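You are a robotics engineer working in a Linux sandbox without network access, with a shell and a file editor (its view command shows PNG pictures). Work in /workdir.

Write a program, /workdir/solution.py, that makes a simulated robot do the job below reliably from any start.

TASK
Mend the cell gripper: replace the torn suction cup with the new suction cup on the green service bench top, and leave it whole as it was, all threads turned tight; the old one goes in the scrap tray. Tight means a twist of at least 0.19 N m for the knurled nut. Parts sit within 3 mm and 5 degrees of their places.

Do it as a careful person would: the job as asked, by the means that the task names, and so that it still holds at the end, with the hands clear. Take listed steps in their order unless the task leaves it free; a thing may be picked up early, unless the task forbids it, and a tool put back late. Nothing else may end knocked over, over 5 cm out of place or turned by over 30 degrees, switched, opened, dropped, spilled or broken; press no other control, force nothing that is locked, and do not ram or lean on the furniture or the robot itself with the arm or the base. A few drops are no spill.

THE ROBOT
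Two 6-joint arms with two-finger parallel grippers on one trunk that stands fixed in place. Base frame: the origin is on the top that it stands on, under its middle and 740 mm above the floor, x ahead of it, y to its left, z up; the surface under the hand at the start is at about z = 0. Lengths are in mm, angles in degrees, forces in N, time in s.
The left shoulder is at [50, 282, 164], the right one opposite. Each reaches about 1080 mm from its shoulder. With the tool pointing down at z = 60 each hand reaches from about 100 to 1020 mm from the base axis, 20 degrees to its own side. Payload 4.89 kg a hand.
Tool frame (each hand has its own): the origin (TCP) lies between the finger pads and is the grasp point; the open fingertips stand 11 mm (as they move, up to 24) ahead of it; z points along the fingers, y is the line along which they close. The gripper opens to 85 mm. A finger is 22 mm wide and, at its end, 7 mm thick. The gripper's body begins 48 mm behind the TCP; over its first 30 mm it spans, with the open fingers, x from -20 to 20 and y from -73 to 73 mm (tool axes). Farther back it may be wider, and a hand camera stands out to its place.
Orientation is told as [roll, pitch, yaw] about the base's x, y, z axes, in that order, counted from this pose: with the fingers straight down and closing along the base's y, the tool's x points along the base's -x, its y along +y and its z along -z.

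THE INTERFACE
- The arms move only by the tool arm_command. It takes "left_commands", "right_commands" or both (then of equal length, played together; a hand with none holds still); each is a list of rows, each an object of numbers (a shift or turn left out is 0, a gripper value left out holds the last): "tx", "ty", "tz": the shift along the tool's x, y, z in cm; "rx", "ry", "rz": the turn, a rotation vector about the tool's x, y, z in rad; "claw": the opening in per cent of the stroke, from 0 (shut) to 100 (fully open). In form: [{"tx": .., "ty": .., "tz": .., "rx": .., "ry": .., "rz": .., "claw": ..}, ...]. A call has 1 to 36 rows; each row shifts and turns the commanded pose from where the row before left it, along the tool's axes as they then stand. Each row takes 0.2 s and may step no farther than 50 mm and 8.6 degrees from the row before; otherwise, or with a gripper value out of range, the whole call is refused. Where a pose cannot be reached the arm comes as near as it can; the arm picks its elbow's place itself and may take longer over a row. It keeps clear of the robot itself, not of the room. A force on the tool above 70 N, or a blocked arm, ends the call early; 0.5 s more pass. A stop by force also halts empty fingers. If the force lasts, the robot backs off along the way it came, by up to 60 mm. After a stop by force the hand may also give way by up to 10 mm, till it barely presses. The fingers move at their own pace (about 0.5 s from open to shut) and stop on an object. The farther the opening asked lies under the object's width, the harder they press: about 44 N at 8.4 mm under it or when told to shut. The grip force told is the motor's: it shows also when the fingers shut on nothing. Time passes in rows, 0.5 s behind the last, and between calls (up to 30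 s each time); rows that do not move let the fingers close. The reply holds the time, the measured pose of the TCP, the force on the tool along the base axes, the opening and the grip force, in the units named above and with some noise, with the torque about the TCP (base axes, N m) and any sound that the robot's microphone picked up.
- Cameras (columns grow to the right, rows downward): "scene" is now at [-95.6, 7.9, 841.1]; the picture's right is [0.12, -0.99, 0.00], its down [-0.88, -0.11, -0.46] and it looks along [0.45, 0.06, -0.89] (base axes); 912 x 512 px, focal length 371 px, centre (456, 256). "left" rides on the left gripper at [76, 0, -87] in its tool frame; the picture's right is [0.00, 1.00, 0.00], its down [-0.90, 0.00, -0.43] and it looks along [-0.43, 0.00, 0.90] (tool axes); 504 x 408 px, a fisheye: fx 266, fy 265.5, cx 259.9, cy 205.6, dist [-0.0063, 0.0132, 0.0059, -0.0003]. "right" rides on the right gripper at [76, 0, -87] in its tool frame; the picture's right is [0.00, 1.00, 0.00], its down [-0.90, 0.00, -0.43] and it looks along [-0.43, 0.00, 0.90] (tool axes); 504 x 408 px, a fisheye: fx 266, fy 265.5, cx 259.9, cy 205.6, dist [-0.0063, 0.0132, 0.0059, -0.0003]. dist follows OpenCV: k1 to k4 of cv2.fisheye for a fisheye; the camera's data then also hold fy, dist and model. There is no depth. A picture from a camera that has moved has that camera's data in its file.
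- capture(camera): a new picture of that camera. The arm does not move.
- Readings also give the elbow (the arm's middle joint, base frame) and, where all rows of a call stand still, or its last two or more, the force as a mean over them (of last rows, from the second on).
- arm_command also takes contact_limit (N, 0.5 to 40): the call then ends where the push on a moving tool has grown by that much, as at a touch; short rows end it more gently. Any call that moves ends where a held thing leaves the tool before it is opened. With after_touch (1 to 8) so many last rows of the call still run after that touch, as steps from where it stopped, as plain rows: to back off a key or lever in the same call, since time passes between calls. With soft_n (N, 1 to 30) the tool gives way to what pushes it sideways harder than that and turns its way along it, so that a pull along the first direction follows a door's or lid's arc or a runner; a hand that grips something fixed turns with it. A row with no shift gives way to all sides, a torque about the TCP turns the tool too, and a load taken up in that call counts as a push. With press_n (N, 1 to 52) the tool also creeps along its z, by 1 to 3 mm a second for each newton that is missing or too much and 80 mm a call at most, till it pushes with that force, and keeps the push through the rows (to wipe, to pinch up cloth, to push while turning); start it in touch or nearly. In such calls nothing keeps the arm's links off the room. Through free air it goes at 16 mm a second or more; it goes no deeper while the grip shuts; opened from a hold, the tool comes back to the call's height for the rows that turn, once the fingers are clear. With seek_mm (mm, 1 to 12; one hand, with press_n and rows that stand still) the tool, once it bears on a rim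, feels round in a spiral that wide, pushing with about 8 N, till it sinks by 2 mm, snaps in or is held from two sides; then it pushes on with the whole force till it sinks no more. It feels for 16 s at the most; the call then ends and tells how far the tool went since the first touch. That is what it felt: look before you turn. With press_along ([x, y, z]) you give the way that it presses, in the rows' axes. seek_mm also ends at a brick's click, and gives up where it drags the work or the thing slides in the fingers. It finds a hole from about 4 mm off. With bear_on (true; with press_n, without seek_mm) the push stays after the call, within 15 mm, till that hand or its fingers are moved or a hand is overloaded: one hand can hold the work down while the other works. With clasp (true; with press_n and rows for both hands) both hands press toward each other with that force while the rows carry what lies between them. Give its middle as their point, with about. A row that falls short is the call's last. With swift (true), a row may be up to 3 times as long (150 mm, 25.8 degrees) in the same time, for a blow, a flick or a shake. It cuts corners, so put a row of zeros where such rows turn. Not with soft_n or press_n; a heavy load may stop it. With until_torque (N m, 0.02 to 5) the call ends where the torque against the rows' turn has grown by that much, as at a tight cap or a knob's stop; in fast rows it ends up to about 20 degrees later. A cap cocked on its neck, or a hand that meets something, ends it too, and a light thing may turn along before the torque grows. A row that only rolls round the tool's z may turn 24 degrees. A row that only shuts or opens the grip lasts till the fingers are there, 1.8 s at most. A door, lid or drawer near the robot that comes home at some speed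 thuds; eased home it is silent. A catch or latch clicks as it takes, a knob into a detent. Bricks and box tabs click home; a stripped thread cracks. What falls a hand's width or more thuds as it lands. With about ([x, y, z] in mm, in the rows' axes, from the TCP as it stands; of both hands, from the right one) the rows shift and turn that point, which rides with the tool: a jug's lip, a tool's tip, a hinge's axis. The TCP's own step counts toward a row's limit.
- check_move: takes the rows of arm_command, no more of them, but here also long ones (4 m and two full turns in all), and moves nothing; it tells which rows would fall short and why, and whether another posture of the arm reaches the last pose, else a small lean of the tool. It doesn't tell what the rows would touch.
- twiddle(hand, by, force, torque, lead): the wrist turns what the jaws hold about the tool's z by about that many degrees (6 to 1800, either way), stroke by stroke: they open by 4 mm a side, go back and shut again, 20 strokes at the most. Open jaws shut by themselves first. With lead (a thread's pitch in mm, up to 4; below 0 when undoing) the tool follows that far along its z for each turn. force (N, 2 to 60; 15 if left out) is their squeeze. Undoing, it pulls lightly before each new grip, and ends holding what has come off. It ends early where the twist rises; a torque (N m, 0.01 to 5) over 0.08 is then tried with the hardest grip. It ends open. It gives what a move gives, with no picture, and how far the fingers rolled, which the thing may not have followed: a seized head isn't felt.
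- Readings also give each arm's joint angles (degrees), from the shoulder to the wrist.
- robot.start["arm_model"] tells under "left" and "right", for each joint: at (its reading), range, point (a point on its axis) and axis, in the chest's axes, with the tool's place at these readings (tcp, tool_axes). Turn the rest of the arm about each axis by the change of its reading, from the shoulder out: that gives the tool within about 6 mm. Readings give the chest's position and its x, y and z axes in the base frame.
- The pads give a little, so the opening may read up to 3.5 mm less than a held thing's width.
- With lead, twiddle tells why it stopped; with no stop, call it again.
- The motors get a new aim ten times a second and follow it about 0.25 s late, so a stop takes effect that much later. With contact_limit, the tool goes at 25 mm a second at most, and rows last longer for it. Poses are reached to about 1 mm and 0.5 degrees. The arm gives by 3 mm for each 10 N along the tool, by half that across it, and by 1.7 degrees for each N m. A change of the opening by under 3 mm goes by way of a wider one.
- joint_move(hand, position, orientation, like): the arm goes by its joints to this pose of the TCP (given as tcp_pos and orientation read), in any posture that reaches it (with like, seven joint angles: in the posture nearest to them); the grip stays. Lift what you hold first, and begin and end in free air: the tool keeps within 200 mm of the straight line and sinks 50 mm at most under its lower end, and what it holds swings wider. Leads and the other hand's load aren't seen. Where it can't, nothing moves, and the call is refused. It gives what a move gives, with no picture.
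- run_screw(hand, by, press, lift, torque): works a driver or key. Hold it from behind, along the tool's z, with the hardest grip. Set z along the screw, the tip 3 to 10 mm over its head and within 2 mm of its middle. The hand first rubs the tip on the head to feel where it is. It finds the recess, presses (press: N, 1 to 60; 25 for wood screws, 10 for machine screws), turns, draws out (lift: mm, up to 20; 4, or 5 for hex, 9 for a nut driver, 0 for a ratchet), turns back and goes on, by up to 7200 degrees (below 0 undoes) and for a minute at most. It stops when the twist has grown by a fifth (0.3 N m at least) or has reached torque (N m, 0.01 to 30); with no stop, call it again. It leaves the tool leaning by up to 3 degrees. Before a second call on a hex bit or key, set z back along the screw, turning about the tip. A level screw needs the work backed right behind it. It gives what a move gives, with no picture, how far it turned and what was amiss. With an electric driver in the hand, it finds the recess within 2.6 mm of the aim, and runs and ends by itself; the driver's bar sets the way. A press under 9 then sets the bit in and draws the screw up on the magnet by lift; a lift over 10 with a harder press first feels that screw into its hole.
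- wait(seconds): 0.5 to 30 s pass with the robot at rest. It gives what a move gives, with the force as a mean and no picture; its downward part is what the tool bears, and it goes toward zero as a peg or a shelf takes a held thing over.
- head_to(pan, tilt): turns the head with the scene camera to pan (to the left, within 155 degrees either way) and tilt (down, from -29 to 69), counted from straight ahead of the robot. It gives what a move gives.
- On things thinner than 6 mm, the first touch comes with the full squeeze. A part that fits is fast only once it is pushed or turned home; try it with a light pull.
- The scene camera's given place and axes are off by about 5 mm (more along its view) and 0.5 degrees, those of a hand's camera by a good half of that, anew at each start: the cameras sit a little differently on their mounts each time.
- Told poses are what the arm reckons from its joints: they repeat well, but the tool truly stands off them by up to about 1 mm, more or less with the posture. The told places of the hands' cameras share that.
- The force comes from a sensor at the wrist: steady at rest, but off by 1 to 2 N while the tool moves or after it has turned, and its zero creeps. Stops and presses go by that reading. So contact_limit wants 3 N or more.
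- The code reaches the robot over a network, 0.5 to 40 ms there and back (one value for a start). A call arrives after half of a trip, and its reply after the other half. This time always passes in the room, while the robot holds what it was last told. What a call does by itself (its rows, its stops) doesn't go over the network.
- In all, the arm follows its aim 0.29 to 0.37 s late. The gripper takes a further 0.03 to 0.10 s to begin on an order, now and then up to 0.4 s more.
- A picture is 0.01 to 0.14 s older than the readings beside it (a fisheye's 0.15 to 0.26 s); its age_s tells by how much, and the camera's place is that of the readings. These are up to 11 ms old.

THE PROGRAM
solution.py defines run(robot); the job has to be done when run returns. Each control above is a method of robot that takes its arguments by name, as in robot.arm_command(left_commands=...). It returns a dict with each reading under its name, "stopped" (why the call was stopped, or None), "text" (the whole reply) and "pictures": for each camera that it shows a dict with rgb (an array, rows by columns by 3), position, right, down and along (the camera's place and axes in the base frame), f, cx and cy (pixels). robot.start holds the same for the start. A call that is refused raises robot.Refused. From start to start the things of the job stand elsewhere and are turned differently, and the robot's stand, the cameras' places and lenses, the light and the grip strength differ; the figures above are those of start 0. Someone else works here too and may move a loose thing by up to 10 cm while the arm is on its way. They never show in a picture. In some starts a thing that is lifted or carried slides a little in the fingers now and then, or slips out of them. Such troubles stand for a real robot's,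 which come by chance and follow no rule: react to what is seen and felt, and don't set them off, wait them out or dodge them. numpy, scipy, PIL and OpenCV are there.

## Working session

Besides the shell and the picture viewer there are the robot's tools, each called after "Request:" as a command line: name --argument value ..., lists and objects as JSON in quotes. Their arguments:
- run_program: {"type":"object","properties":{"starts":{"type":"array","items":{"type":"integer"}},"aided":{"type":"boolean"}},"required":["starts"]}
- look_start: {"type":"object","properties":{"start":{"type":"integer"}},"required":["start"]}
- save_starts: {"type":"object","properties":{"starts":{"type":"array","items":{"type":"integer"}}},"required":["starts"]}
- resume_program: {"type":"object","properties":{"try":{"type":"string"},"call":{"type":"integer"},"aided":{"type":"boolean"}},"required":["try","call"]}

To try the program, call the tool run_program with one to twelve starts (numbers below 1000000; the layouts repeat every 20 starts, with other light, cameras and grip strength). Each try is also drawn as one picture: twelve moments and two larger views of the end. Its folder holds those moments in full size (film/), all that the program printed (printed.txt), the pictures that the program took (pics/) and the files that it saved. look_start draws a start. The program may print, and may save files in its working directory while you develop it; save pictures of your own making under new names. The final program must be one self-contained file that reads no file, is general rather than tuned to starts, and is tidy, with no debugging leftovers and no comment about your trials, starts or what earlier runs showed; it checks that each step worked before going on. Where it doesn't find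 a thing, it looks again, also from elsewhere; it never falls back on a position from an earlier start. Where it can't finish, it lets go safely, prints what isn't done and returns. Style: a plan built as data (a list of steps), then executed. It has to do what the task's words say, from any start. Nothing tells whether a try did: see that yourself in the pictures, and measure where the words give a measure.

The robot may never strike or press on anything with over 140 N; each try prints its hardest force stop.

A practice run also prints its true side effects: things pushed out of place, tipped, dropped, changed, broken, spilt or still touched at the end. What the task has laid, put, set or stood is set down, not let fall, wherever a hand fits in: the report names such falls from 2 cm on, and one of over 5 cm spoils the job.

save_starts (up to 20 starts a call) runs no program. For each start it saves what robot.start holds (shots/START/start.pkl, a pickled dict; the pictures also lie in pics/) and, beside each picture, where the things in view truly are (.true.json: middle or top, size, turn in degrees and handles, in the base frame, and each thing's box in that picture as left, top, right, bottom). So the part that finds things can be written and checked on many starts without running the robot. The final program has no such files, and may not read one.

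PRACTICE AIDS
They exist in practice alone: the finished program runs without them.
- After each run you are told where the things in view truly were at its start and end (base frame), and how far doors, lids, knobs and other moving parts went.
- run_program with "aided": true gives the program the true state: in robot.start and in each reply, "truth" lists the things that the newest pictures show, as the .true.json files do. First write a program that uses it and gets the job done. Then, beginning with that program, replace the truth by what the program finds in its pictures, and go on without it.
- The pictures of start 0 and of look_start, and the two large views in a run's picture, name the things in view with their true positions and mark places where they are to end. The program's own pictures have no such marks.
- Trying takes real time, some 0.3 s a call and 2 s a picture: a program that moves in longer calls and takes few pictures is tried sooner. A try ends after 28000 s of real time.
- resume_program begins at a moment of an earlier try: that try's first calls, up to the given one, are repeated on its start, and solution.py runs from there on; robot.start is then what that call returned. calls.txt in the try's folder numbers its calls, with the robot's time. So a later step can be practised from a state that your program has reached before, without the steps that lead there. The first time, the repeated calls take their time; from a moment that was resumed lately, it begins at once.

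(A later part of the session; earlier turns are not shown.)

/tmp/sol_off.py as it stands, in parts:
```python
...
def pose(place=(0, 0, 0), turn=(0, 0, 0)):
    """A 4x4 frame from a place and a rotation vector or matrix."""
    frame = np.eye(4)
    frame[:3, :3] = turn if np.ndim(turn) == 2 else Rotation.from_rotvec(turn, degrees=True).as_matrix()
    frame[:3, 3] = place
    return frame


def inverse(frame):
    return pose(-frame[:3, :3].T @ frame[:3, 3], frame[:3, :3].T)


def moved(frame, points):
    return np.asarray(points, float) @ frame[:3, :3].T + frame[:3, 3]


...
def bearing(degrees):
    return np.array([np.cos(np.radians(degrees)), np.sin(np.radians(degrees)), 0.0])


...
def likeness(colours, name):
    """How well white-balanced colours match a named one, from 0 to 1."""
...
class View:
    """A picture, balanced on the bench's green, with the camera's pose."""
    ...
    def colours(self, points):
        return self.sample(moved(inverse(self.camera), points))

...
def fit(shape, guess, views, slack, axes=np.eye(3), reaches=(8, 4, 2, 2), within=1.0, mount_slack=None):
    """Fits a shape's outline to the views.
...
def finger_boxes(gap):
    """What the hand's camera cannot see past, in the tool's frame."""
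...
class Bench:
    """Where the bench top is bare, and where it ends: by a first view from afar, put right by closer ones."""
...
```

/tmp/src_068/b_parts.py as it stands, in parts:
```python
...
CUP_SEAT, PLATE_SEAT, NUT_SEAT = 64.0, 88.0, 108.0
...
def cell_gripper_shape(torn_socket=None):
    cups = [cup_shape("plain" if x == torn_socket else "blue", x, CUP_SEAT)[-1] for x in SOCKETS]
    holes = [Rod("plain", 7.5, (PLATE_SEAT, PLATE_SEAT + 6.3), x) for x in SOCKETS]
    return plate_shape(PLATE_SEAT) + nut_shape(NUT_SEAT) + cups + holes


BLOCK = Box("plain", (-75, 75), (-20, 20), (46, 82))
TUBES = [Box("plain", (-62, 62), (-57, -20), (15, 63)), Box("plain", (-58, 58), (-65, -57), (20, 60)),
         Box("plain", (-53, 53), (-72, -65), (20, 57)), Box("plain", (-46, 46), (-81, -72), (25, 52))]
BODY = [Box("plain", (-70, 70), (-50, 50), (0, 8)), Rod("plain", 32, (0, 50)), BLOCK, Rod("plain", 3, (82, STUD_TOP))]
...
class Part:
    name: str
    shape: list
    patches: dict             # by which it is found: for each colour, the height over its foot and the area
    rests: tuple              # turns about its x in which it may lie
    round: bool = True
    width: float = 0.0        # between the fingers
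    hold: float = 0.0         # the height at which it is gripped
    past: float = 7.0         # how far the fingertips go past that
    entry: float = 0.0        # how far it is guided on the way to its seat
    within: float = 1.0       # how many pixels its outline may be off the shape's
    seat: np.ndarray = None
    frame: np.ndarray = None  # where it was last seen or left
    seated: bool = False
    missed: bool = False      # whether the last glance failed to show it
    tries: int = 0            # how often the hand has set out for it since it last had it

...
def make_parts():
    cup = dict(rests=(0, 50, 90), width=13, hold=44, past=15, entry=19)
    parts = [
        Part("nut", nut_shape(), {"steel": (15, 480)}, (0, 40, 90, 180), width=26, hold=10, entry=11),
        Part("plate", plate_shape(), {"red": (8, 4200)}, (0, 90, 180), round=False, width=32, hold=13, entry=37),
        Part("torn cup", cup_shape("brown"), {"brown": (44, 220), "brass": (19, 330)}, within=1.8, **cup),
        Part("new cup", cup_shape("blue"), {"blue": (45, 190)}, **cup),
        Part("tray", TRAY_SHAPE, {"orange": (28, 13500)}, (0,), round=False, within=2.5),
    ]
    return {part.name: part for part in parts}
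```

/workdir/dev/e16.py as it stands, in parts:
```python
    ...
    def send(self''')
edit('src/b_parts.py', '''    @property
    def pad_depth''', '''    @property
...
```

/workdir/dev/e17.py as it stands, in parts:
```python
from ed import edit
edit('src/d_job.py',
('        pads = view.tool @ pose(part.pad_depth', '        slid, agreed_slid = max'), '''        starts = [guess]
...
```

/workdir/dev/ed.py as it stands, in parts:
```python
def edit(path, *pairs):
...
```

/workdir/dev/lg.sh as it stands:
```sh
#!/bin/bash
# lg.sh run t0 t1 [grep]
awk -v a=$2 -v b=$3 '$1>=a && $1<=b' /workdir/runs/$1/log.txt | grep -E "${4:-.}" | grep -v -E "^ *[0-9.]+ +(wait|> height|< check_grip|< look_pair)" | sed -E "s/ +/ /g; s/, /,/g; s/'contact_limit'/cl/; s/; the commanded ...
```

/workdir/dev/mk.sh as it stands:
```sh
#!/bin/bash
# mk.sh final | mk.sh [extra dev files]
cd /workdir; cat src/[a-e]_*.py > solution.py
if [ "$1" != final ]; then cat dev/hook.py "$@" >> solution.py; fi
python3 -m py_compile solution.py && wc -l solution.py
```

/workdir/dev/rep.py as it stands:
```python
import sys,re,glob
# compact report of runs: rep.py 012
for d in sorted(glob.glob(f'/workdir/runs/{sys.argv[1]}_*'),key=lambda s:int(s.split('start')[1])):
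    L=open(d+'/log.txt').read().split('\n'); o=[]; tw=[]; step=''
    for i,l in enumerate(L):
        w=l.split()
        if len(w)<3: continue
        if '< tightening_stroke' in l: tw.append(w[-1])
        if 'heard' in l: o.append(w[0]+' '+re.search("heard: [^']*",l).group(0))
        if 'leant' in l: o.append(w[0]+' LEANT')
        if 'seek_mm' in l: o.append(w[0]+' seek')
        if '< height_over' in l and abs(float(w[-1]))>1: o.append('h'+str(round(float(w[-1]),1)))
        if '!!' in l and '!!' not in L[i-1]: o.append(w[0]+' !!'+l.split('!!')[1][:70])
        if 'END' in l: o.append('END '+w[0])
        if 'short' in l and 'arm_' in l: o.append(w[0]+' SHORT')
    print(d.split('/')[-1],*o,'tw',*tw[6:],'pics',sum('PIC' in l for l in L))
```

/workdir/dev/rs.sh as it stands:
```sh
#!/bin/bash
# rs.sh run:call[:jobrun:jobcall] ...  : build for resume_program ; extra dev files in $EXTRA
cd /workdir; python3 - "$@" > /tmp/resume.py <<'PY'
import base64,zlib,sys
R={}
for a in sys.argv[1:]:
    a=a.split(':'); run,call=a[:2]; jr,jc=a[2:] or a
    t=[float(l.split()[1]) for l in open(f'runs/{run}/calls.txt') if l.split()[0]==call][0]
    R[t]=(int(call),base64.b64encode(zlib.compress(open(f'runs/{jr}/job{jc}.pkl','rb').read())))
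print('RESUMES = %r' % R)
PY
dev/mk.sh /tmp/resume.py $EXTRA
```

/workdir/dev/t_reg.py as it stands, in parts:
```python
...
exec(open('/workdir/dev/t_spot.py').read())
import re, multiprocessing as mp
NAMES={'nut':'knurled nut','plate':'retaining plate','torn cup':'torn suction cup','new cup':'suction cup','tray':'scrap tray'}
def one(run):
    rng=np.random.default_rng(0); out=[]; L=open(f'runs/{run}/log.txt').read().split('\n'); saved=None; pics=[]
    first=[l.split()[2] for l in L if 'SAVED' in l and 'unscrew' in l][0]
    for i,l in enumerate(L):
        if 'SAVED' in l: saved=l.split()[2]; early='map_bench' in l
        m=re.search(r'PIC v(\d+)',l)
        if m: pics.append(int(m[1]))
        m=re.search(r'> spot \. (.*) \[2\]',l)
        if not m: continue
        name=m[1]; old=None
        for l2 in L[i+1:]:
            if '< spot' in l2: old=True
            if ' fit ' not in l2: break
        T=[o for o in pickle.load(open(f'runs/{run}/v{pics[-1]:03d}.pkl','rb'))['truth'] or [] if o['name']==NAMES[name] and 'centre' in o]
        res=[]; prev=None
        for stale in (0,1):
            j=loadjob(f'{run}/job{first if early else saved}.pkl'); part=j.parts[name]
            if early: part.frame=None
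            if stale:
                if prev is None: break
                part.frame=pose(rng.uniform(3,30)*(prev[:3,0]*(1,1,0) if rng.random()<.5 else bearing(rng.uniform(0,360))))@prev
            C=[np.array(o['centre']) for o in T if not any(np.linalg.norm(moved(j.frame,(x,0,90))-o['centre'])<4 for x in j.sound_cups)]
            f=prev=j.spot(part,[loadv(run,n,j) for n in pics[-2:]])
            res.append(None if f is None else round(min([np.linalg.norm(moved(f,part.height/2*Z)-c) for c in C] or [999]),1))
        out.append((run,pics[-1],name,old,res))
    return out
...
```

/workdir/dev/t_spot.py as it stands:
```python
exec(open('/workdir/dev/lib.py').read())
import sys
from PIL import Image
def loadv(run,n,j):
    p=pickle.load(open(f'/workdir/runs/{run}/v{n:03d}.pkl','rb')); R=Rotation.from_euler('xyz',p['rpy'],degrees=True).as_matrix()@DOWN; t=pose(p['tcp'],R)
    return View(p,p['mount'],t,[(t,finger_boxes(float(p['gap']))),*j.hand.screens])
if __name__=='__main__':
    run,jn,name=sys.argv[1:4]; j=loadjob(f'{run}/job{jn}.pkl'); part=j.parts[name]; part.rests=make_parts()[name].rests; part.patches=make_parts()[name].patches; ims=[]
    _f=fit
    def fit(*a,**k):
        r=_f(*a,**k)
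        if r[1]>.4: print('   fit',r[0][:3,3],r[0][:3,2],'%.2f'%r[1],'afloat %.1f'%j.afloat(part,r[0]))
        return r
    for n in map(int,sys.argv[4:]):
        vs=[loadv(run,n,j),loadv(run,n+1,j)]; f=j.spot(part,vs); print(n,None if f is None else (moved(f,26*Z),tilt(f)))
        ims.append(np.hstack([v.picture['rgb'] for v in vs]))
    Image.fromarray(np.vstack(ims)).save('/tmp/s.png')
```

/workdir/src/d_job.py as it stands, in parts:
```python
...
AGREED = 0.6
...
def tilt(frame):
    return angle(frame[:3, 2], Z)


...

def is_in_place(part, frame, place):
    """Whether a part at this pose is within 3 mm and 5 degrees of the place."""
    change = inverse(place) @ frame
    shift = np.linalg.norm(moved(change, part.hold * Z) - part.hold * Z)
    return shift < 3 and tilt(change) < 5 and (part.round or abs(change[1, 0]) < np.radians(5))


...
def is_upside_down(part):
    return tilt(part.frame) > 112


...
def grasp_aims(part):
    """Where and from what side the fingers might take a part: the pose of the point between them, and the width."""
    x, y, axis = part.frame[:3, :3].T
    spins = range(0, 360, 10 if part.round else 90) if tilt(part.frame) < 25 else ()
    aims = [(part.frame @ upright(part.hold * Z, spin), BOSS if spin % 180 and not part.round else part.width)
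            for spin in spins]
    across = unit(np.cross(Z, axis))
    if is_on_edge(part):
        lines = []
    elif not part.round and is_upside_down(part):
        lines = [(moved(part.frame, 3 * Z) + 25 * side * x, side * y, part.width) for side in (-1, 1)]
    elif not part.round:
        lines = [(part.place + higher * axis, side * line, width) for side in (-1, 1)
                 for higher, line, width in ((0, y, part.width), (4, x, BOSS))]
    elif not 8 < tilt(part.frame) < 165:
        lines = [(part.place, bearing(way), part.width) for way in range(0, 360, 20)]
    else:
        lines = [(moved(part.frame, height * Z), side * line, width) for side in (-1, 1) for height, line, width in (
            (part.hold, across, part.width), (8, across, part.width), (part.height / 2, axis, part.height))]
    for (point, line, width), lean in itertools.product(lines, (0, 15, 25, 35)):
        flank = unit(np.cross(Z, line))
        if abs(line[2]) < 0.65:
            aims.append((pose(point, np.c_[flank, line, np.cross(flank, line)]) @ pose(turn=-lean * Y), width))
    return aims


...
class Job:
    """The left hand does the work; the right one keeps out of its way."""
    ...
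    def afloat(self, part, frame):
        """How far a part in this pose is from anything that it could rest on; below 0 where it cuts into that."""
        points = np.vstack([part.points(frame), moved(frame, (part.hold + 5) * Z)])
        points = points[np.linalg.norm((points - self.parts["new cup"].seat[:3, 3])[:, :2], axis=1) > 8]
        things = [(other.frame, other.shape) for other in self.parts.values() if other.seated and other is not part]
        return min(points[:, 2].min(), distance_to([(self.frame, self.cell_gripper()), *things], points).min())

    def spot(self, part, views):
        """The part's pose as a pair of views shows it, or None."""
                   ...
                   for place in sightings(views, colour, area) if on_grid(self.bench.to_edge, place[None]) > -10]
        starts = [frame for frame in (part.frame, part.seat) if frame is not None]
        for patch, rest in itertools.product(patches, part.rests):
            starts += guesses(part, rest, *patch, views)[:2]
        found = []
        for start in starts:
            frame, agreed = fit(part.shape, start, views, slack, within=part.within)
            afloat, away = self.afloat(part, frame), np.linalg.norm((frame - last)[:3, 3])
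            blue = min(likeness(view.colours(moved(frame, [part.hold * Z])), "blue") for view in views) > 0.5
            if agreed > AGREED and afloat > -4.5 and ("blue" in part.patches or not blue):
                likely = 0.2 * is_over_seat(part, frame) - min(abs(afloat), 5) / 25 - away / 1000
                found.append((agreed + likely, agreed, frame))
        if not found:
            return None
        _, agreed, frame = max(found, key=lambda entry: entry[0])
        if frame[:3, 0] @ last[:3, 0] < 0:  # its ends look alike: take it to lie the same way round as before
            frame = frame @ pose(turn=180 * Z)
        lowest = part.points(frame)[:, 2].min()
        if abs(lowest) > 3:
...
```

```bash
cd /workdir; python3 - <<'EOF'
import sys; sys.path.insert(0,'dev')
from ed import edit
edit('src/b_parts.py',
'rests=(0, 50, 90), width=13','rests=(0, 50, 90, 180), width=13',
'{"blue": (45, 190)}, **cup)','{"blue": (45, 190), "brass": (19, 330)}, **cup)')
edit('src/d_job.py',
'''def is_in_place(part, frame, place):''','''def has_its_colour(part, frame, views):
    """Whether the new cup shows some blue round its lip at this pose, or another part is not blue in the middle."""
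    points = [part.hold * Z] + [(part.height - 2) * Z + 5 * bearing(way) for way in range(0, 360, 45)]
    blue = np.array([likeness(view.colours(moved(frame, points)), "blue") > 0.5 for view in views])
    return blue.any() if "blue" in part.patches else not blue[:, 0].all()


def is_in_place(part, frame, place):''',
'''            blue = min(likeness(view.colours(moved(frame, [part.hold * Z])), "blue") for view in views) > 0.5
            if agreed > AGREED and afloat > -4.5 and ("blue" in part.patches or not blue):
''','''            if agreed > AGREED and afloat > -4.5 and has_its_colour(part, frame, views):
''')
EOF
cat src/[a-d]_*.py > /tmp/sol_off.py; cat > dev/off1114.py <<'EOF'
import sys, json, glob, time, pickle; sys.path.insert(0,'/tmp')
import sol_off as S
from sol_off import *
from PIL import Image
np.set_printoptions(suppress=True, precision=1, linewidth=200)
D='/workdir/runs/069_start1114'
def load(n, cam='left'):
    f=D+'/pics/%03d_%s.'%(n,cam)
    p=json.load(open(f+'json')); p['rgb']=np.array(Image.open(f+'png').convert('RGB'))
    v=View(p)
    if cam=='left':
        c=pose((76,0,-87), Rotation.from_matrix(np.array([[0,1,0],[-.903,0,-.43],[-.43,0,.903]]).T).as_matrix())
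        v.tool=v.told@inverse(c); v.screens=[(v.tool,finger_boxes(85))]
    return v
N=sorted(int(f.split('/')[-1].split('_')[0]) for f in glob.glob(D+'/pics/*_left.png'))[1:]
frame=pose((318,-29,0),90*Z)
views=[load(0,'scene')]+[load(n) for n in N[:9]]
b=Bench(views,[(frame,BODY+TUBES)])
mv=[load(n) for n in N[:7]]
fr,a=fit(cell_gripper_shape(), frame, mv, (10, 10, 0, 0, 0, 5), reaches=(16, 12, 8, 4, 2), mount_slack=(3, 3, 3, 0.5, 0.5, 0.5))
fr,a=fit(cell_gripper_shape(-38.2), fr, mv, (3, 3, 0, 0, 0, 2), reaches=(3, 2, 2), mount_slack=(2, 2, 2, 0.4, 0.4, 0.4))
mount=inverse(mv[0].told)@mv[0].camera; print(fr[:3,3],a, mount[:3,3])
j=Job.__new__(Job); j.parts=make_parts(); j.frame=fr; j.bench=b; j.sound_cups=[-58.6,38.2,58.6]
for n,s in {"nut": (0, 0, NUT_SEAT), "plate": (0, 0, PLATE_SEAT),"torn cup": (-38.2, 0, CUP_SEAT), "new cup": (-38.2, 0, CUP_SEAT)}.items(): j.parts[n].seat=fr@pose(s)
pl=j.parts['new cup']; pl.frame=pose((250,80,0),90*Z)
_f=S.fit
def f2(*a,**k):
    r=_f(*a,**k)
    if r[1]>.55 and j.afloat(pl,r[0])>-4.5: print('   fit from tilt',round(tilt(a[1])),'->',moved(r[0],26*Z),round(tilt(r[0]),1),round(r[1],2),'afloat %.1f'%j.afloat(pl,r[0]),has_its_colour(pl,r[0],a[2]))
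    return r
S.fit=f2
for k in [7,11,14,16]+list(range(19,43,2)):
    vs=[load(n) for n in N[k:k+2]]
    for v in vs: v.camera=v.told@mount; v.screens.append((fr,[BLOCK]))
    t=time.time(); f=j.spot(pl,vs); print(N[k:k+2], f is not None and (moved(f,26*Z), tilt(f)), '%.1fs'%(time.time()-t))
EOF
python3 dev/off1114.py
```

```text
[318.4 -28.5   0. ] 0.9181201550387597 [-0.   1.3 -1.9]
   fit from tilt 0 -> [247.2  88.3  26.2] 0.3 0.9 afloat 0.4 True
   fit from tilt 0 -> [247.1  88.5  25.8] 0.8 0.9 afloat 0.0 True
   fit from tilt 0 -> [247.2  88.3  26. ] 0.0 0.9 afloat 0.3 True
[49, 53] (array([247.2,  88.3,  26. ]), 0.00011459347208369784) 6.0s
[154, 157] False 2.9s
   fit from tilt 180 -> [ 363.4 -164.1   28.1] 178.5 0.59 afloat 2.0 False
[185, 188] False 3.8s
   fit from tilt 90 -> [317.1  10.  104.1] 85.9 0.59 afloat -4.1 True
   fit from tilt 0 -> [246.3  88.6  25.7] 0.7 0.88 afloat -0.1 True
   fit from tilt 50 -> [246.3  88.7  26. ] 1.2 0.88 afloat 0.1 True
   fit from tilt 0 -> [246.3  88.6  25.7] 0.6 0.89 afloat -0.1 True
   fit from tilt 0 -> [246.4  88.5  26. ] 0.0 0.87 afloat 0.3 True
[194, 197] (array([246.4,  88.5,  26. ]), 0.00011459665254114654) 4.6s
   fit from tilt 90 -> [256.7  72.2  27.3] 179.3 0.87 afloat 1.2 True
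   fit from tilt 180 -> [256.9  71.7  28.1] 179.7 0.92 afloat 2.1 True
   fit from tilt 180 -> [256.9  71.7  28.1] 179.7 0.92 afloat 2.1 True
[217, 220] (array([256.9,  71.7,  26. ]), 179.74199144219514) 4.9s
   fit from tilt 0 -> [257.5  71.8  34.1] 11.7 0.6 afloat 7.8 False
   fit from tilt 0 -> [259.3  71.6  43. ] 7.3 0.62 afloat 16.8 False
   fit from tilt 180 -> [256.4  72.3  26.2] 177.9 0.91 afloat 0.0 True
[227, 230] (array([256.4,  72.3,  26.2]), 177.8564425238901) 6.5s
   fit from tilt 180 -> [257.   72.1  27. ] 179.2 0.88 afloat 0.9 True
[236, 239] (array([257. ,  72.1,  26.1]), 179.21126571979661) 5.9s
   fit from tilt 180 -> [256.3  71.1  30.1] 178.8 0.86 afloat 4.0 True
[245, 248] (array([256.3,  71.1,  30.1]), 178.77897082946546) 8.9s
   fit from tilt 180 -> [255.6  71.9  26.2] 179.7 0.94 afloat 0.1 True
   fit from tilt 50 -> [ 608.7 -509.8   12.4] 70.1 0.63 afloat -1.9 False
   fit from tilt 50 -> [ 608.6 -509.4   12.9] 69.0 0.63 afloat -1.8 False
   fit from tilt 90 -> [ 609.4 -510.9   10.7] 78.4 0.65 afloat -0.3 False
   fit from tilt 90 -> [ 609.6 -512.5    9.7] 75.7 0.62 afloat -2.2 False
[253, 257] (array([255.6,  71.9,  26. ]), 179.74955192845135) 7.8s
   fit from tilt 50 -> [371.9  -1.2  50. ] 53.5 0.56 afloat 9.2 True
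   fit from tilt 50 -> [372.   -1.3  49.7] 53.7 0.55 afloat 9.2 True
   fit from tilt 90 -> [251.   69.2  21.5] 149.9 0.57 afloat -4.2 False
   fit from tilt 180 -> [257.   72.2  29.4] 179.1 0.84 afloat 3.3 True
[261, 264] (array([257. ,  72.2,  29.4]), 179.061144139715) 5.3s
   fit from tilt 180 -> [257.1  71.9  28.9] 179.5 0.87 afloat 2.8 True
[270, 273] (array([257.1,  71.9,  26.1]), 179.46760584849096) 4.3s
   fit from tilt 180 -> [257.   72.1  27.6] 179.6 0.92 afloat 1.5 True
   fit from tilt 180 -> [257.   72.2  27.6] 179.6 0.91 afloat 1.5 True
[277, 280] (array([257. ,  72.1,  26. ]), 179.61058808321914) 5.9s
   fit from tilt 90 -> [ 304.1 -105.   101.8] 89.5 0.88 afloat -3.4 True
   fit from tilt 90 -> [ 306.9 -106.7  101.8] 88.6 0.88 afloat -3.3 True
   fit from tilt 180 -> [318.4 -87.7 125.6] 178.2 0.96 afloat -3.0 True
[287, 290] (array([318.4, -87.7, 125.6]), 178.1877130613114) 4.7s
   fit from tilt 180 -> [256.6  72.2  26.2] 179.3 0.82 afloat 0.2 True
   fit from tilt 180 -> [256.5  72.3  26. ] 179.2 0.82 afloat -0.1 True
   fit from tilt 180 -> [ 363.8 -165.1   26.4] 161.9 0.59 afloat -0.3 False
[295, 298] (array([256.5,  72.3,  26.1]), 179.2126067468097) 5.3s
[305, 308] False 2.1s
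[314, 317] False 3.1s
```

```bash
cd /workdir; python3 - <<'EOF'
import sys; sys.path.insert(0,'dev')
from ed import edit
edit('src/b_parts.py',
'''    past: float = 7.0 ''','''    tail_hold: float = 0.0    # the same, when it stands on its head
    past: float = 7.0 ''',
'''(0, 40, 90, 180), width=26, hold=10, entry=11),''','''(0, 40, 90, 180), width=26, hold=10, tail_hold=10, entry=11),''')
edit('src/d_job.py',
'''        lines = [(part.place, bearing(way), part.width) for way in range(0, 360, 20)]
''','''        point = moved(part.frame, part.tail_hold * Z) if is_upside_down(part) else part.place
        lines = [(point, bearing(way), part.width) for way in range(0, 360, 20)]
''',
'moved(frame, (part.hold + 5) * Z)])','moved(frame, [part.hold * Z, (part.hold + 5) * Z])])')
EOF
awk 'length>120' src/*.py
cat src/[a-d]_*.py > /tmp/sol_off.py; cat >> dev/off1114.py <<'EOF'
open('/tmp/p1114.py','w').write('''
def patch(j):
    j.hand.mount = np.array(%r); j.frame = np.array(%r); j.hand.screens = [(j.frame, [BLOCK])]
    for n,s in {"nut": (0, 0, NUT_SEAT), "plate": (0, 0, PLATE_SEAT),"torn cup": (-38.2, 0, CUP_SEAT), "new cup": (-38.2, 0, CUP_SEAT)}.items(): j.parts[n].seat=j.frame@pose(s)
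    j.parts['plate'].frame = pose((479, -4, 0), 90 * Z); j.parts['nut'].frame = pose((192, -28, 0)); j.parts['new cup'].frame = pose((250, 80, 0))
'''%(mount.tolist(),fr.tolist()))
EOF
python3 dev/off1114.py | grep -v 'fit from'; grep SAVED runs/042_start414/log.txt; grep -m3 'seat\b' runs/042_start414/log.txt; grep 'fit 5' runs/042_start414/log.txt
```

```text
[318.4 -28.5   0. ] 0.9181201550387597 [-0.   1.3 -1.9]
[49, 53] (array([247.2,  88.3,  26. ]), 0.00011459347208369784) 6.5s
[154, 157] False 3.1s
[185, 188] False 4.1s
[194, 197] (array([246.4,  88.5,  26. ]), 0.00011459665254114654) 5.0s
[217, 220] (array([256.9,  71.7,  26. ]), 179.74199144219514) 5.1s
[227, 230] (array([256.4,  72.3,  26.2]), 177.8564425238901) 6.7s
[236, 239] (array([257. ,  72.1,  26.1]), 179.21126571979661) 6.0s
[245, 248] (array([256.3,  71.1,  30.1]), 178.77897082946546) 8.9s
[253, 257] (array([255.6,  71.9,  26. ]), 179.74955192845135) 7.5s
[261, 264] (array([257. ,  72.2,  29.4]), 179.061144139715) 5.1s
[270, 273] (array([257.1,  71.9,  26.1]), 179.46760584849096) 4.2s
[277, 280] (array([257. ,  72.1,  26. ]), 179.61058808321914) 5.9s
[287, 290] (array([ 304.1, -105. ,  101.8]), 89.52636147500766) 4.7s
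[295, 298] (array([256.5,  72.3,  26.1]), 179.2126067468097) 5.2s
[305, 308] False 2.1s
[314, 317] False 3.2sgrep: runs/042_start414/log.txt: No such file or directory
grep: runs/042_start414/log.txt: No such file or directory
grep: runs/042_start414/log.txt: No such file or directory
```

```bash
cd /workdir; for d in runs/*; do n=${d##*start}; if [ $((10#$n % 20)) = 14 ] && [ -f $d/log.txt ]; then echo $d $(grep SAVED $d/log.txt | grep 'new cup' | head -1) $(grep 'fit 5' $d/log.txt | tail -1); fi; done
```

```text
runs/013_start14 25.6 fit 5 (3,3,0,0,0,2) (<[316.9 -29.1 0. ] tilt 0.0 yaw 90.0>,0.947)
runs/029_start114 259.4 SAVED 190 seat new cup 25.2 fit 5 (3,3,0,0,0,2) (<[317.2 -28.6 0. ] tilt 0.0 yaw 89.9>,0.912)
runs/032_start214 236.8 SAVED 149 seat new cup 27.2 fit 5 (3,3,0,0,0,2) (<[318.5 -28.9 0. ] tilt 0.0 yaw 89.2>,0.924)
runs/034_start234 222.4 SAVED 150 seat new cup 25.6 fit 5 (3,3,0,0,0,2) (<[318.3 -29.3 0. ] tilt 0.0 yaw 90.0>,0.896)
runs/045_start614 230.2 SAVED 152 seat new cup 26.8 fit 5 (3,3,0,0,0,2) (<[317.9 -28.5 0. ] tilt 0.0 yaw 89.1>,0.946)
```

```bash
cd /workdir; diff -r /tmp/src_068 src; cat /tmp/p1114.py | cut -c1-200; sed -n 176,187p runs/069_start1114/calls.txt; EXTRA=/tmp/p1114.py dev/rs.sh 069_start1114:186:045_start614:152; ls runs | tail -3
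```

```text
diff -r /tmp/src_068/b_parts.py src/b_parts.py
68a69
>     tail_hold: float = 0.0    # the same, when it stands on its head
105c106
<     cup = dict(rests=(0, 50, 90), width=13, hold=44, past=15, entry=19)
---
>     cup = dict(rests=(0, 50, 90, 180), width=13, hold=44, past=15, entry=19)
107c108
<         Part("nut", nut_shape(), {"steel": (15, 480)}, (0, 40, 90, 180), width=26, hold=10, entry=11),
---
>         Part("nut", nut_shape(), {"steel": (15, 480)}, (0, 40, 90, 180), width=26, hold=10, tail_hold=10, entry=11),
110c111
<         Part("new cup", cup_shape("blue"), {"blue": (45, 190)}, **cup),
---
>         Part("new cup", cup_shape("blue"), {"blue": (45, 190), "brass": (19, 330)}, **cup),
diff -r /tmp/src_068/d_job.py src/d_job.py
35a36,42
> def has_its_colour(part, frame, views):
>     """Whether the new cup shows some blue round its lip at this pose, or another part is not blue in the middle."""
>     points = [part.hold * Z] + [(part.height - 2) * Z + 5 * bearing(way) for way in range(0, 360, 45)]
>     blue = np.array([likeness(view.colours(moved(frame, points)), "blue") > 0.5 for view in views])
>     return blue.any() if "blue" in part.patches else not blue[:, 0].all()
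> 
> 
78c85,86
<         lines = [(part.place, bearing(way), part.width) for way in range(0, 360, 20)]
---
>         point = moved(part.frame, part.tail_hold * Z) if is_upside_down(part) else part.place
>         lines = [(point, bearing(way), part.width) for way in range(0, 360, 20)]
194c202
<         points = np.vstack([part.points(frame), moved(frame, (part.hold + 5) * Z)])
---
>         points = np.vstack([part.points(frame), moved(frame, [part.hold * Z, (part.hold + 5) * Z])])
214,215c222
<             blue = min(likeness(view.colours(moved(frame, [part.hold * Z])), "blue") for view in views) > 0.5
<             if agreed > AGREED and afloat > -4.5 and ("blue" in part.patches or not blue):
---
>             if agreed > AGREED and afloat > -4.5 and has_its_colour(part, frame, views):

def patch(j):
    j.hand.mount = np.array([[0.9999855185949053, 3.594667201993391e-05, 0.005381571175290672, -0.02806161246961736], [-5.379629779578131e-05, 0.9999944982961768, 0.0033166976550950524, 1.303741566106
    for n,s in {"nut": (0, 0, NUT_SEAT), "plate": (0, 0, PLATE_SEAT),"torn cup": (-38.2, 0, CUP_SEAT), "new cup": (-38.2, 0, CUP_SEAT)}.items(): j.parts[n].seat=j.frame@pose(s)
    j.parts['plate'].frame = pose((479, -4, 0), 90 * Z); j.parts['nut'].frame = pose((192, -28, 0)); j.parts['new cup'].frame = pose((250, 80, 0))
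176 267.0 s arm_command
177 269.1 s arm_command
178 271.3 s arm_command
179 272.7 s arm_command
180 273.9 s arm_command
181 274.8 s arm_command
182 275.8 s wait
183 275.8 s capture
184 276.9 s arm_command
185 277.9 s wait
186 277.9 s capture
187 280.7 s arm_command
1611 solution.py
069_start1117
069_start1118
069_start1119
```

Request:
resume_program --try "069_start1114" --call 186 --aided true

```text
start 1114: the program ran to its end; ended at 716 s after 321 calls; force stops 0; side effects: none; picture: runs/070_start1114/film.png
truly, at the start (base frame, mm): suction cup middle [318.0, 9.0, 90.0], turned -90.0 degrees; suction cup middle [318.0, 30.0, 90.0], turned -90.0 degrees; suction cup middle [246.0, 88.0, 26.0], turned -140.0 degrees; suction cup middle [318.0, -87.0, 90.0], turned -90.0 degrees; retaining plate middle [318.0, -29.0, 98.0], turned -90.0 degrees; knurled nut middle [318.0, -29.0, 115.0], turned -90.0 degrees; torn suction cup middle [318.0, -67.0, 90.0], turned -90.0 degrees; grip scrap top [361.0, -165.0, 4.0], turned -165.0 degrees; scrap tray middle [361.0, -165.0, 18.0], turned -165.0 degrees
truly, at the end (base frame, mm): suction cup middle [318.0, 9.0, 90.0], turned -90.0 degrees; suction cup middle [318.0, 29.0, 90.0], turned -90.0 degrees; suction cup middle [318.0, -67.0, 90.0], turned 25.0 degrees; suction cup middle [318.0, -88.0, 90.0], turned -90.0 degrees; retaining plate middle [318.0, -30.0, 98.0], turned -90.0 degrees; knurled nut middle [318.0, -29.0, 115.0], turned -105.0 degrees; torn suction cup middle [363.0, -165.0, 30.0], turned -95.0 degrees; grip scrap top [361.0, -165.0, 4.0], turned -165.0 degrees; scrap tray middle [361.0, -165.0, 18.0], turned -165.0 degrees
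The nut is tight at 0.30 N m.
The cell gripper is mended.
```

```bash
cd /workdir; python3 dev/rep.py 070; W=200 dev/lg.sh 070_start1114 278 440 'PIC|GRIP|< spot|< carry|height_over|release|arm_' | cut -c1-190 | head -120
```

```text
070_start1114 h2.4 h2.6 h2.6 END 716.1 tw 0.0187 0.302 pics 28
 280.2 a 1 [258.4,23.3,189.4] [0.1,0.3,89.9] [0.5,-0.5,-0.6] [0.08,0.06,-0.01] 85.1 0.0 
 281.5 a 3 [276.6,139.0,190.7] [0.0,0.0,104.8] [-0.5,-1.5,-0.2] [0.22,-0.09,0.01] 85.1 0.1 
 282.3 a 1 [275.4,138.8,160.1] [0.0,-0.3,104.8] [0.0,-0.7,-0.2] [0.09,0.01,0.01] 85.1 0.1 
 283.4 PIC v001 suct [257,72,26] t180 y178.0; reta [479,-4,10] t0 y-90.0; knur [192,-28,8] t0 y-65.0; torn [363,-165,30] t0 y-95.0; scra [361,-165,18] t0 y-165.0
 284.4 a 2 [198.2,117.1,160.0] [-0.3,-0.2,105.3] [0.6,0.2,-0.7] [-0.03,0.1,0.01] 85.1 0.0 
 285.4 PIC v002 suct [257,72,26] t180 y178.0; reta [479,-4,10] t0 y-90.0; knur [192,-28,8] t0 y-65.0; torn [363,-165,30] t0 y-95.0; scra [361,-165,18] t0 y-165.0
 285.4 < spot <[257.3 72.8 52.1] tilt 178.7 yaw -2.6>
 291.2 a 1 [198.2,117.1,159.9] [-0.1,-0.2,105.3] [0.0,-0.1,-0.9] [0.01,0.01,0.01] 24.9 0.1 
 292.1 a 1 [198.5,117.3,189.7] [-0.1,-0.1,105.3] [0.3,-0.4,-1.2] [0.07,0.04,0.0] 24.9 0.1 
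 294.3 a 8 [254.3,69.8,190.4] [0.0,-25.0,50.0] [1.9,-0.7,0.2] [0.09,0.23,0.1] 24.9 0.1 
 295.2 a 1 [255.0,69.5,164.4] [-0.1,-25.1,50.1] [3.2,-1.0,0.4] [0.13,0.41,0.18] 24.9 0.1 
 298.5 a 4 {cl: 10} [254.3,69.5,96.4] [-0.1,-25.0,50.1] [-1.3,0.2,0.4] [-0.05,-0.16,-0.06] 24.9 0.0 
 299.5 PIC v003 suct [257,72,26] t180 y178.0; reta [479,-4,10] t0 y-90.0; knur [192,-28,8] t0 y-65.0; torn [363,-165,30] t0 y-95.0; scra [361,-165,18] t0 y-165.0
 301.6 a 7 {cl: 6.0} [254.4,69.5,65.7] [0.0,-25.1,50.0] [0.1,-0.1,0.1] [0.01,0.03,0.03] 24.9 0.0 
 302.9 a 3 {cl: 6.0} [254.4,69.5,60.5] [0.0,-25.0,50.0] [0.0,0.3,-0.9] [0.0,-0.05,0.0] 24.9 0.2 
 303.9 a 1 [254.4,69.6,60.6] [-0.2,-24.6,50.1] [-0.4,0.4,-1.0] [0.03,-0.05,0.0] 14.8 42.6 
 305.0 a 2 {cl: 15} [254.5,69.6,68.4] [-0.3,-24.6,50.1] [0.4,0.0,-0.2] [-0.01,0.06,0.01] 14.8 42.3 
 305.0 GRIP <[-0.4 -0.4 9.5] tilt 25.7 yaw -124.3>
 312.3 a 8 [254.2,69.8,221.5] [-0.3,-25.0,50.1] [0.7,-0.3,-0.2] [0.04,0.11,0.04] 14.8 42.5 
 313.8 a 4 [254.7,69.1,221.7] [0.2,0.0,65.8] [-0.9,-0.2,0.7] [0.04,-0.11,0.01] 14.8 42.9 
 315.0 a 3 [219.1,102.4,220.3] [-0.2,0.0,69.8] [-1.2,0.3,0.0] [-0.04,-0.17,0.0] 14.8 42.8 
 315.0 < carry <[220.3 102.5 49.6] tilt 154.3 yaw 14.3>
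 321.1 a 7 {cl: 10} [219.7,101.9,83.2] [-0.2,0.0,70.3] [0.4,0.2,0.4] [0.0,0.07,0.01] 14.8 42.7 
 322.1 PIC v004 suct [216,90,51] t155 y-164.0; reta [479,-4,10] t0 y-90.0; knur [192,-28,8] t0 y-65.0; torn [363,-165,30] t0 y-95.0; scra [361,-165,18] t0 y-165.0
 322.1 GRIP <[-0.6 -1. 9.5] tilt 25.7 yaw -125.1>
 323.7 a 4 {cl: 6.0} [219.3,102.3,68.4] [0.3,0.1,69.4] [-0.2,-0.8,-0.1] [0.12,-0.02,0.0] 14.8 42.7 
 325.1 a 4 {cl: 6.0} [219.0,102.3,61.8] [0.0,0.0,69.0] [-0.2,0.1,-0.5] [-0.02,-0.04,-0.01] 14.8 42.8 
 326.8 a 6 {cl: 6.0} [219.1,102.4,58.4] [0.1,0.1,69.1] [0.3,0.5,0.9] [-0.09,0.02,0.01] 14.8 43.0 ["stopped in row 6 : touch
 326.8 < height_over -0.742
 326.8 > release . new cup <[220.3 102.5 49.6] tilt 154.3 yaw 14.3>
 327.9 a 1 [219.1,102.5,58.4] [0.1,0.1,69.1] [-0.2,0.3,0.0] [-0.04,-0.02,0.01] 27.7 0.0 
 329.7 a 3 {cl: 15} [218.6,102.8,88.1] [0.1,0.1,69.1] [-0.2,-0.4,-1.2] [0.05,-0.04,-0.01] 27.7 0.0 
 331.0 a 3 [217.9,102.8,190.2] [0.0,0.2,69.1] [0.3,-0.1,0.1] [0.01,0.04,-0.01] 27.7 0.1 
 332.4 a 1 [218.4,102.6,190.2] [0.0,0.1,69.5] [0.1,-0.1,-0.5] [0.02,0.02,-0.01] 85.1 0.0 
 333.7 a 2 [265.3,122.7,190.5] [0.2,-0.1,74.9] [-0.5,-0.6,-1.0] [0.07,-0.07,0.0] 85.1 0.2 
 334.5 a 1 [264.2,122.8,159.3] [-0.2,0.2,74.9] [0.0,-0.4,0.2] [0.04,-0.01,0.0] 85.1 0.1 
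 335.6 PIC v005 suct [224,109,9] t96 y162.0; reta [479,-4,10] t0 y-90.0; knur [192,-28,8] t0 y-65.0; torn [363,-165,30] t0 y-95.0; scra [361,-165,18] t0 y-165.0
 336.6 a 2 [187.7,143.4,160.5] [-0.1,-0.3,74.9] [0.2,-0.4,-0.5] [0.05,0.03,0.0] 85.1 0.0 
 337.6 PIC v006 suct [224,109,9] t96 y162.0; reta [479,-4,10] t0 y-90.0; knur [192,-28,8] t0 y-65.0; torn [363,-165,30] t0 y-95.0; scra [361,-165,18] t0 y-165.0
 337.6 < spot <[236.6 133. 9.4] tilt 91.1 yaw -26.2>
 346.4 a 1 [187.8,143.3,160.5] [0.1,-0.3,74.9] [0.4,-0.5,-0.8] [0.08,0.06,0.0] 24.9 0.1 
 347.2 a 1 [187.6,143.6,189.1] [0.1,-0.3,74.9] [0.4,-0.7,-0.7] [0.08,0.07,-0.02] 24.9 0.0 
 348.7 a 4 [213.8,84.9,190.7] [0.1,-25.0,64.2] [1.6,-0.9,-0.3] [0.12,0.2,0.11] 24.9 0.1 
 349.6 a 1 [213.2,85.8,163.6] [0.1,-25.0,64.2] [1.9,-0.9,-0.4] [0.12,0.24,0.13] 24.9 0.2 
 354.2 a 5 {cl: 10} [213.3,84.9,64.7] [0.1,-24.9,64.2] [0.4,0.3,0.2] [-0.05,0.05,0.01] 24.9 0.0 
 355.2 PIC v007 suct [224,109,9] t96 y162.0; reta [479,-4,10] t0 y-90.0; knur [192,-28,8] t0 y-65.0; torn [363,-165,30] t0 y-95.0; scra [361,-165,18] t0 y-165.0
 357.3 a 7 {cl: 6.0} [213.3,84.0,32.1] [-0.3,-25.1,64.4] [-0.1,-0.4,-0.5] [0.08,-0.03,0.02] 24.9 0.1 
 358.4 a 2 {cl: 6.0} [213.2,83.9,27.9] [-0.3,-25.1,64.4] [0.1,-0.2,-0.1] [0.01,0.02,0.02] 24.9 0.0 
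 359.4 a 1 [213.3,83.9,27.8] [0.2,-25.0,64.2] [0.3,0.1,0.0] [-0.02,0.05,0.01] 12.9 42.6 
 360.7 a 3 {cl: 15} [213.5,83.9,36.5] [0.2,-25.0,64.2] [0.1,0.2,-1.2] [0.03,0.01,-0.01] 12.9 42.7 
 360.7 GRIP <[-40.5 0.1 39.2] tilt 113.9 yaw -96.6>
 366.4 a 10 [212.3,85.8,219.6] [0.1,-24.8,64.6] [-0.5,0.0,-0.7] [0.01,-0.07,-0.05] 12.9 43.3 
 367.8 a 4 [212.0,85.3,219.6] [-0.1,0.1,80.9] [-3.0,0.6,-0.4] [-0.08,-0.41,-0.01] 12.9 42.3 
 369.5 a 5 [212.0,85.3,219.8] [-0.1,-0.2,-11.9] [-0.7,1.1,1.9] [-0.1,-0.14,-0.04] 12.9 42.9 
 372.3 a 11 [158.6,70.3,219.9] [-0.2,66.0,43.9] [-4.6,3.2,1.8] [0.06,-0.49,0.7] 12.9 42.8 
 372.3 < carry <[144. 56. 0.] tilt 0.0 yaw -30.0>
 378.7 a 8 {cl: 10} [157.5,69.8,77.9] [-0.2,66.0,44.3] [-1.1,-0.6,-0.4] [0.03,-0.08,0.05] 12.9 43.2 
 379.7 PIC v008 suct [143,56,51] t5 y95.0; reta [479,-4,10] t0 y-90.0; knur [192,-28,8] t0 y-65.0; torn [363,-165,30] t0 y-95.0; scra [361,-165,18] t0 y-165.0
 379.7 GRIP <[-39.9 0.5 35.1] tilt 109.7 yaw -95.9>
 381.2 a 4 {cl: 6.0} [157.5,70.1,58.6] [-1.9,70.5,42.6] [-0.1,0.8,-0.1] [0.0,-0.01,0.09] 12.9 42.9 
 382.7 a 4 {cl: 6.0} [158.3,69.8,52.1] [-1.9,70.5,42.6] [-0.4,-0.9,-0.2] [0.06,-0.05,-0.04] 12.9 43.2 
 383.8 a 6 {cl: 6.0} [158.4,69.9,51.7] [-2.0,70.6,42.6] [-0.3,0.0,0.3] [-0.12,0.09,0.03] 12.9 42.6 ["stopped in row 3 : touch
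 383.8 < height_over 2.39
 383.8 > release . new cup <[144. 56. 0.] tilt 0.0 yaw -30.0>
 384.9 a 1 [158.4,69.9,51.6] [-2.0,70.6,42.6] [-0.2,0.4,-0.7] [-0.08,0.05,0.04] 25.2 0.0 
 386.7 a 3 {cl: 15} [158.3,69.4,81.3] [-1.1,70.1,43.4] [-0.2,1.2,0.3] [-0.02,-0.05,0.12] 25.2 0.1 
 388.0 a 3 [157.2,70.0,190.2] [-2.2,70.1,42.7] [0.6,0.0,-0.5] [-0.03,0.08,-0.08] 25.2 0.1 
 389.2 a 1 [157.3,70.0,190.2] [-2.1,70.2,42.7] [0.4,-0.2,-0.2] [0.0,0.03,-0.07] 85.1 0.2 
 392.7 a 13 [157.3,69.5,190.6] [0.1,0.1,-26.3] [5.2,-1.0,-0.2] [0.17,0.71,-0.05] 85.1 0.0 
 394.5 a 6 [202.9,30.3,189.5] [0.1,0.0,14.7] [4.5,-2.1,-0.6] [0.3,0.64,-0.01] 85.1 0.1 
 395.5 a 1 [203.3,30.0,159.9] [-0.1,0.1,14.9] [4.4,-1.7,-0.2] [0.25,0.62,-0.02] 85.1 0.0 
 396.5 PIC v009 suct [143,55,26] t0 y95.0; reta [479,-4,10] t0 y-90.0; knur [192,-28,8] t0 y-65.0; torn [363,-165,30] t0 y-95.0; scra [361,-165,18] t0 y-165.0
 397.6 a 2 [181.6,107.6,160.0] [-0.1,0.1,15.0] [4.3,-1.7,-0.2] [0.26,0.61,-0.01] 85.1 0.1 
 398.6 PIC v010 suct [143,55,26] t0 y95.0; reta [479,-4,10] t0 y-90.0; knur [192,-28,8] t0 y-65.0; torn [363,-165,30] t0 y-95.0; scra [361,-165,18] t0 y-165.0
 398.6 < spot <[143.5 55.2 -0. ] tilt 0.0 yaw -30.0>
 410.1 a 1 [181.5,107.6,159.9] [0.1,0.0,15.0] [4.2,-2.2,-0.2] [0.34,0.6,0.0] 25.2 0.0 
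 411.0 a 1 [181.6,108.6,190.2] [0.1,0.0,15.0] [3.9,-2.2,-1.0] [0.32,0.56,-0.02] 25.2 0.1 
 412.6 a 5 [143.3,54.8,190.4] [0.2,-0.2,-20.1] [5.3,-1.5,0.7] [0.25,0.74,-0.02] 25.2 0.0 
 413.5 a 1 [143.6,54.6,163.8] [-0.1,-0.1,-20.0] [5.8,-1.4,0.7] [0.22,0.81,-0.02] 25.2 0.0 
 417.1 a 4 {cl: 10} [143.0,55.6,89.2] [-0.2,-0.1,-20.0] [-0.3,-0.2,-0.2] [0.04,-0.04,0.0] 25.2 0.1 
 418.1 PIC v011 suct [143,55,26] t0 y95.0; reta [479,-4,10] t0 y-90.0; knur [192,-28,8] t0 y-65.0; torn [363,-165,30] t0 y-95.0; scra [361,-165,18] t0 y-165.0
 420.2 a 7 {cl: 6.0} [143.4,55.8,58.5] [0.3,0.1,-20.0] [0.3,0.4,-0.3] [-0.05,0.04,0.0] 25.2 0.1 
 421.5 a 3 {cl: 6.0} [143.5,55.6,53.2] [-0.2,0.0,-20.0] [-0.3,0.3,0.4] [-0.04,-0.04,0.02] 25.2 0.0 
 422.5 a 1 [143.5,54.6,53.3] [-0.2,0.0,-20.0] [0.1,0.3,0.3] [-0.04,0.01,0.0] 12.9 42.8 
 423.8 a 3 {cl: 15} [143.6,54.5,61.8] [-0.2,0.0,-20.0] [-0.3,-0.8,-0.7] [0.12,-0.04,0.0] 12.9 43.5 
 423.8 GRIP <[ 0.2 0.1 53.3] tilt 179.8 yaw -170.0>
 425.9 a 7 [143.9,55.0,190.0] [-0.2,0.0,-20.0] [0.2,-0.9,-0.7] [0.15,0.02,0.0] 12.9 42.7 
 426.7 a 1 [160.2,59.8,189.7] [-0.2,0.0,-20.0] [-0.1,-0.6,-0.3] [0.08,-0.03,-0.02] 12.9 42.9 
 428.2 a 4 [160.3,59.7,189.2] [-0.3,0.0,-95.0] [0.7,0.3,1.2] [0.0,0.06,-0.03] 12.9 42.7 
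 431.1 a 11 [318.2,-67.2,190.8] [-0.2,-0.2,-90.1] [1.6,0.0,1.5] [0.03,0.19,-0.03] 12.9 43.0 
 431.1 < carry <[318.4 -66.7 64. ] tilt 0.0 yaw -100.0>
 433.0 a 2 {cl: 10} [318.2,-67.2,158.5] [-0.2,-0.2,-90.1] [-0.7,0.4,-0.3] [-0.05,-0.12,0.0] 12.9 42.8 
 434.0 PIC v012 suct [318,-67,131] t0 y25.0; reta [479,-4,10] t0 y-90.0; knur [192,-28,8] t0 y-65.0; torn [363,-165,30] t0 y-95.0; scra [361,-165,18] t0 y-165.0
 434.0 GRIP <[ 0.7 0.5 53.3] tilt 179.8 yaw -170.0>
 435.3 a 3 {cl: 6.0} [318.4,-67.2,144.6] [-0.1,0.3,-90.1] [0.2,-0.5,-0.4] [0.08,0.04,0.0] 12.9 42.4 
 436.6 a 3 {cl: 6.0} [317.5,-67.1,139.7] [-0.2,-0.2,-89.7] [-0.2,-0.2,-0.6] [0.01,-0.05,0.0] 12.9 42.5 
```

```bash
cd /workdir; python3 - <<'EOF'
import sys; sys.path.insert(0,'dev')
from ed import edit
edit('src/b_parts.py','width=13, hold=44, past=15','width=13, hold=44, tail_hold=-3, past=15')
EOF
cat dev/lib.py; ls runs/*/log.txt | cut -d/ -f2 | cut -d_ -f1 | uniq -c | tr '\n' ' '; sed -i 's/name=m\[1\]; old=None/name=m[1]; old=None\n        if os.environ.get("ONLY") and not re.search(os.environ["ONLY"],name): continue/; s/^import re, multi/import os, re, multi/' dev/t_reg.py; dev/mk.sh
```

```text
import glob,pickle,time,json
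for _f in sorted(glob.glob('/workdir/src/[a-e]_*.py')): exec(compile(open(_f).read(),_f,'exec'))
exec(open('/workdir/dev/ov.py').read())
np.set_printoptions(suppress=True,precision=2,linewidth=200)
def load(f,mount=None):
    p=pickle.load(open(f,'rb')); R=Rotation.from_euler('xyz',p['rpy'],degrees=True).as_matrix()@DOWN
    return View(p,p.get('mount',np.eye(4)) if mount is None else mount,pose(p['tcp'],R),finger_boxes(float(p['gap'])))
class Fake:
    Refused=KeyError
    def __init__(s,k): s.start=pickle.load(open(f'/workdir/shots/{k%20}/start.pkl','rb'))
def loadjob(f):
    import builtins; builtins._G=globals()
    j=pickle.load(open('/workdir/runs/'+f,'rb'))[1]
    for name, new in make_parts().items():
        for k, v in new.__dict__.items():
            if k not in ('seat', 'frame', 'seated'): setattr(j.parts[name], k, v)
    return j
      4 011      12 012       6 013       1 014       8 015       1 016       1 017       1 019       1 020       1 021       1 022       1 023       1 024       1 025       1 026       1 027       1 028      12 029       1 030       1 031      12 032       1 033      12 034       1 035      12 036       1 037       1 038       1 039       1 040       4 043      12 045       1 046       1 047       1 048      12 049       1 050       1 051       1 052       1 053       1 056       1 057       6 058       1 059       1 060       1 061       1 062       1 063       1 064       1 065      10 066       1 070 1605 solution.py
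```

```bash
cd /workdir; export OMP_NUM_THREADS=1 OPENBLAS_NUM_THREADS=1; for K in 0 1; do K=$K python3 dev/t_reg.py 066 049 045 036 034 > /tmp/reg$K.txt 2>&1 & done; wait; cat /tmp/reg0.txt /tmp/reg1.txt
```

```text
Still running in the background as job /tmp/bash_jobs.1000/46c4e0e7c49d (pid 14511).
```

```bash
cat /tmp/reg0.txt /tmp/reg1.txt
```

```text
049_start704 68 nut True [3.5, 2.0]
049_start704 77 nut True [5.1, 5.1]
049_start708 28 new cup True [123.8, 123.8]
049_start708 30 new cup True [160.3, 160.3]
049_start708 32 new cup None [1.6, 1.6]
049_start708 36 new cup None [1.4, 1.4]
049_start708 46 new cup True [None]
045_start600 25 torn cup True [492.1, 492.1]
045_start600 49 torn cup True [491.7, 491.7]
045_start600 55 torn cup True [None]
045_start608 7 tray True [3.3, 3.3]
045_start617 12 plate True [None]
045_start617 32 plate True [None]
045_start617 52 plate True [None]
045_start617 72 plate True [None]
045_start617 92 plate True [None]
045_start617 112 plate True [None]
045_start617 132 plate True [None]
045_start617 152 plate True [None]
045_start617 172 plate True [None]
036_start300 19 nut True [325.7, 325.7]
036_start300 35 nut True [830.0, 830.0]
036_start300 39 nut None [830.2, None]
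036_start300 51 nut True [827.0, 827.0]
036_start300 55 nut None [829.6, 829.3]
036_start300 57 nut True [551.5, 551.5]
036_start300 67 nut True [827.8, 829.5]
036_start300 71 nut None [830.2, 832.5]
036_start300 73 nut True [550.3, 550.3]
036_start300 83 nut True [831.8, 824.5]
036_start300 89 nut True [551.7, 551.7]
036_start300 105 nut True [550.5, 550.5]
036_start300 115 nut True [829.3, 829.3]
036_start300 119 nut None [829.0, 815.9]
036_start300 121 nut True [324.5, 324.5]
036_start300 137 nut None [830.1, None]
036_start300 149 nut True [545.9, 545.9]
036_start300 151 nut True [24.1, 24.1]
036_start300 165 nut True [551.4, 551.4]
036_start300 175 nut True [823.0, 823.0]
066_start923 7 tray True [3.3, 3.3]
049_start706 17 nut True [9.4, 9.4]
049_start706 21 nut True [10.6, 10.6]
049_start706 25 nut True [4.3, 4.3]
049_start706 67 nut True [6.6, 6.6]
049_start706 75 nut True [7.0, 2.3]
049_start706 83 nut True [9.0, 9.0]
049_start706 85 nut True [10.7, 10.7]
049_start706 92 nut True [5.5, 5.5]
049_start710 41 plate True [6.2, 6.2]
049_start710 64 plate True [3.3, 3.3]
049_start710 71 plate True [3.4, 3.4]
049_start716 36 plate True [4.5, 4.5]
049_start716 45 plate True [4.3, 4.3]
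049_start716 48 plate True [3.6, 3.6]
049_start716 52 plate True [6.1, 6.1]
049_start716 70 plate True [2.2, 3.5]
049_start716 72 plate True [2.1, 3.8]
049_start716 74 plate True [2.3, 3.8]
```

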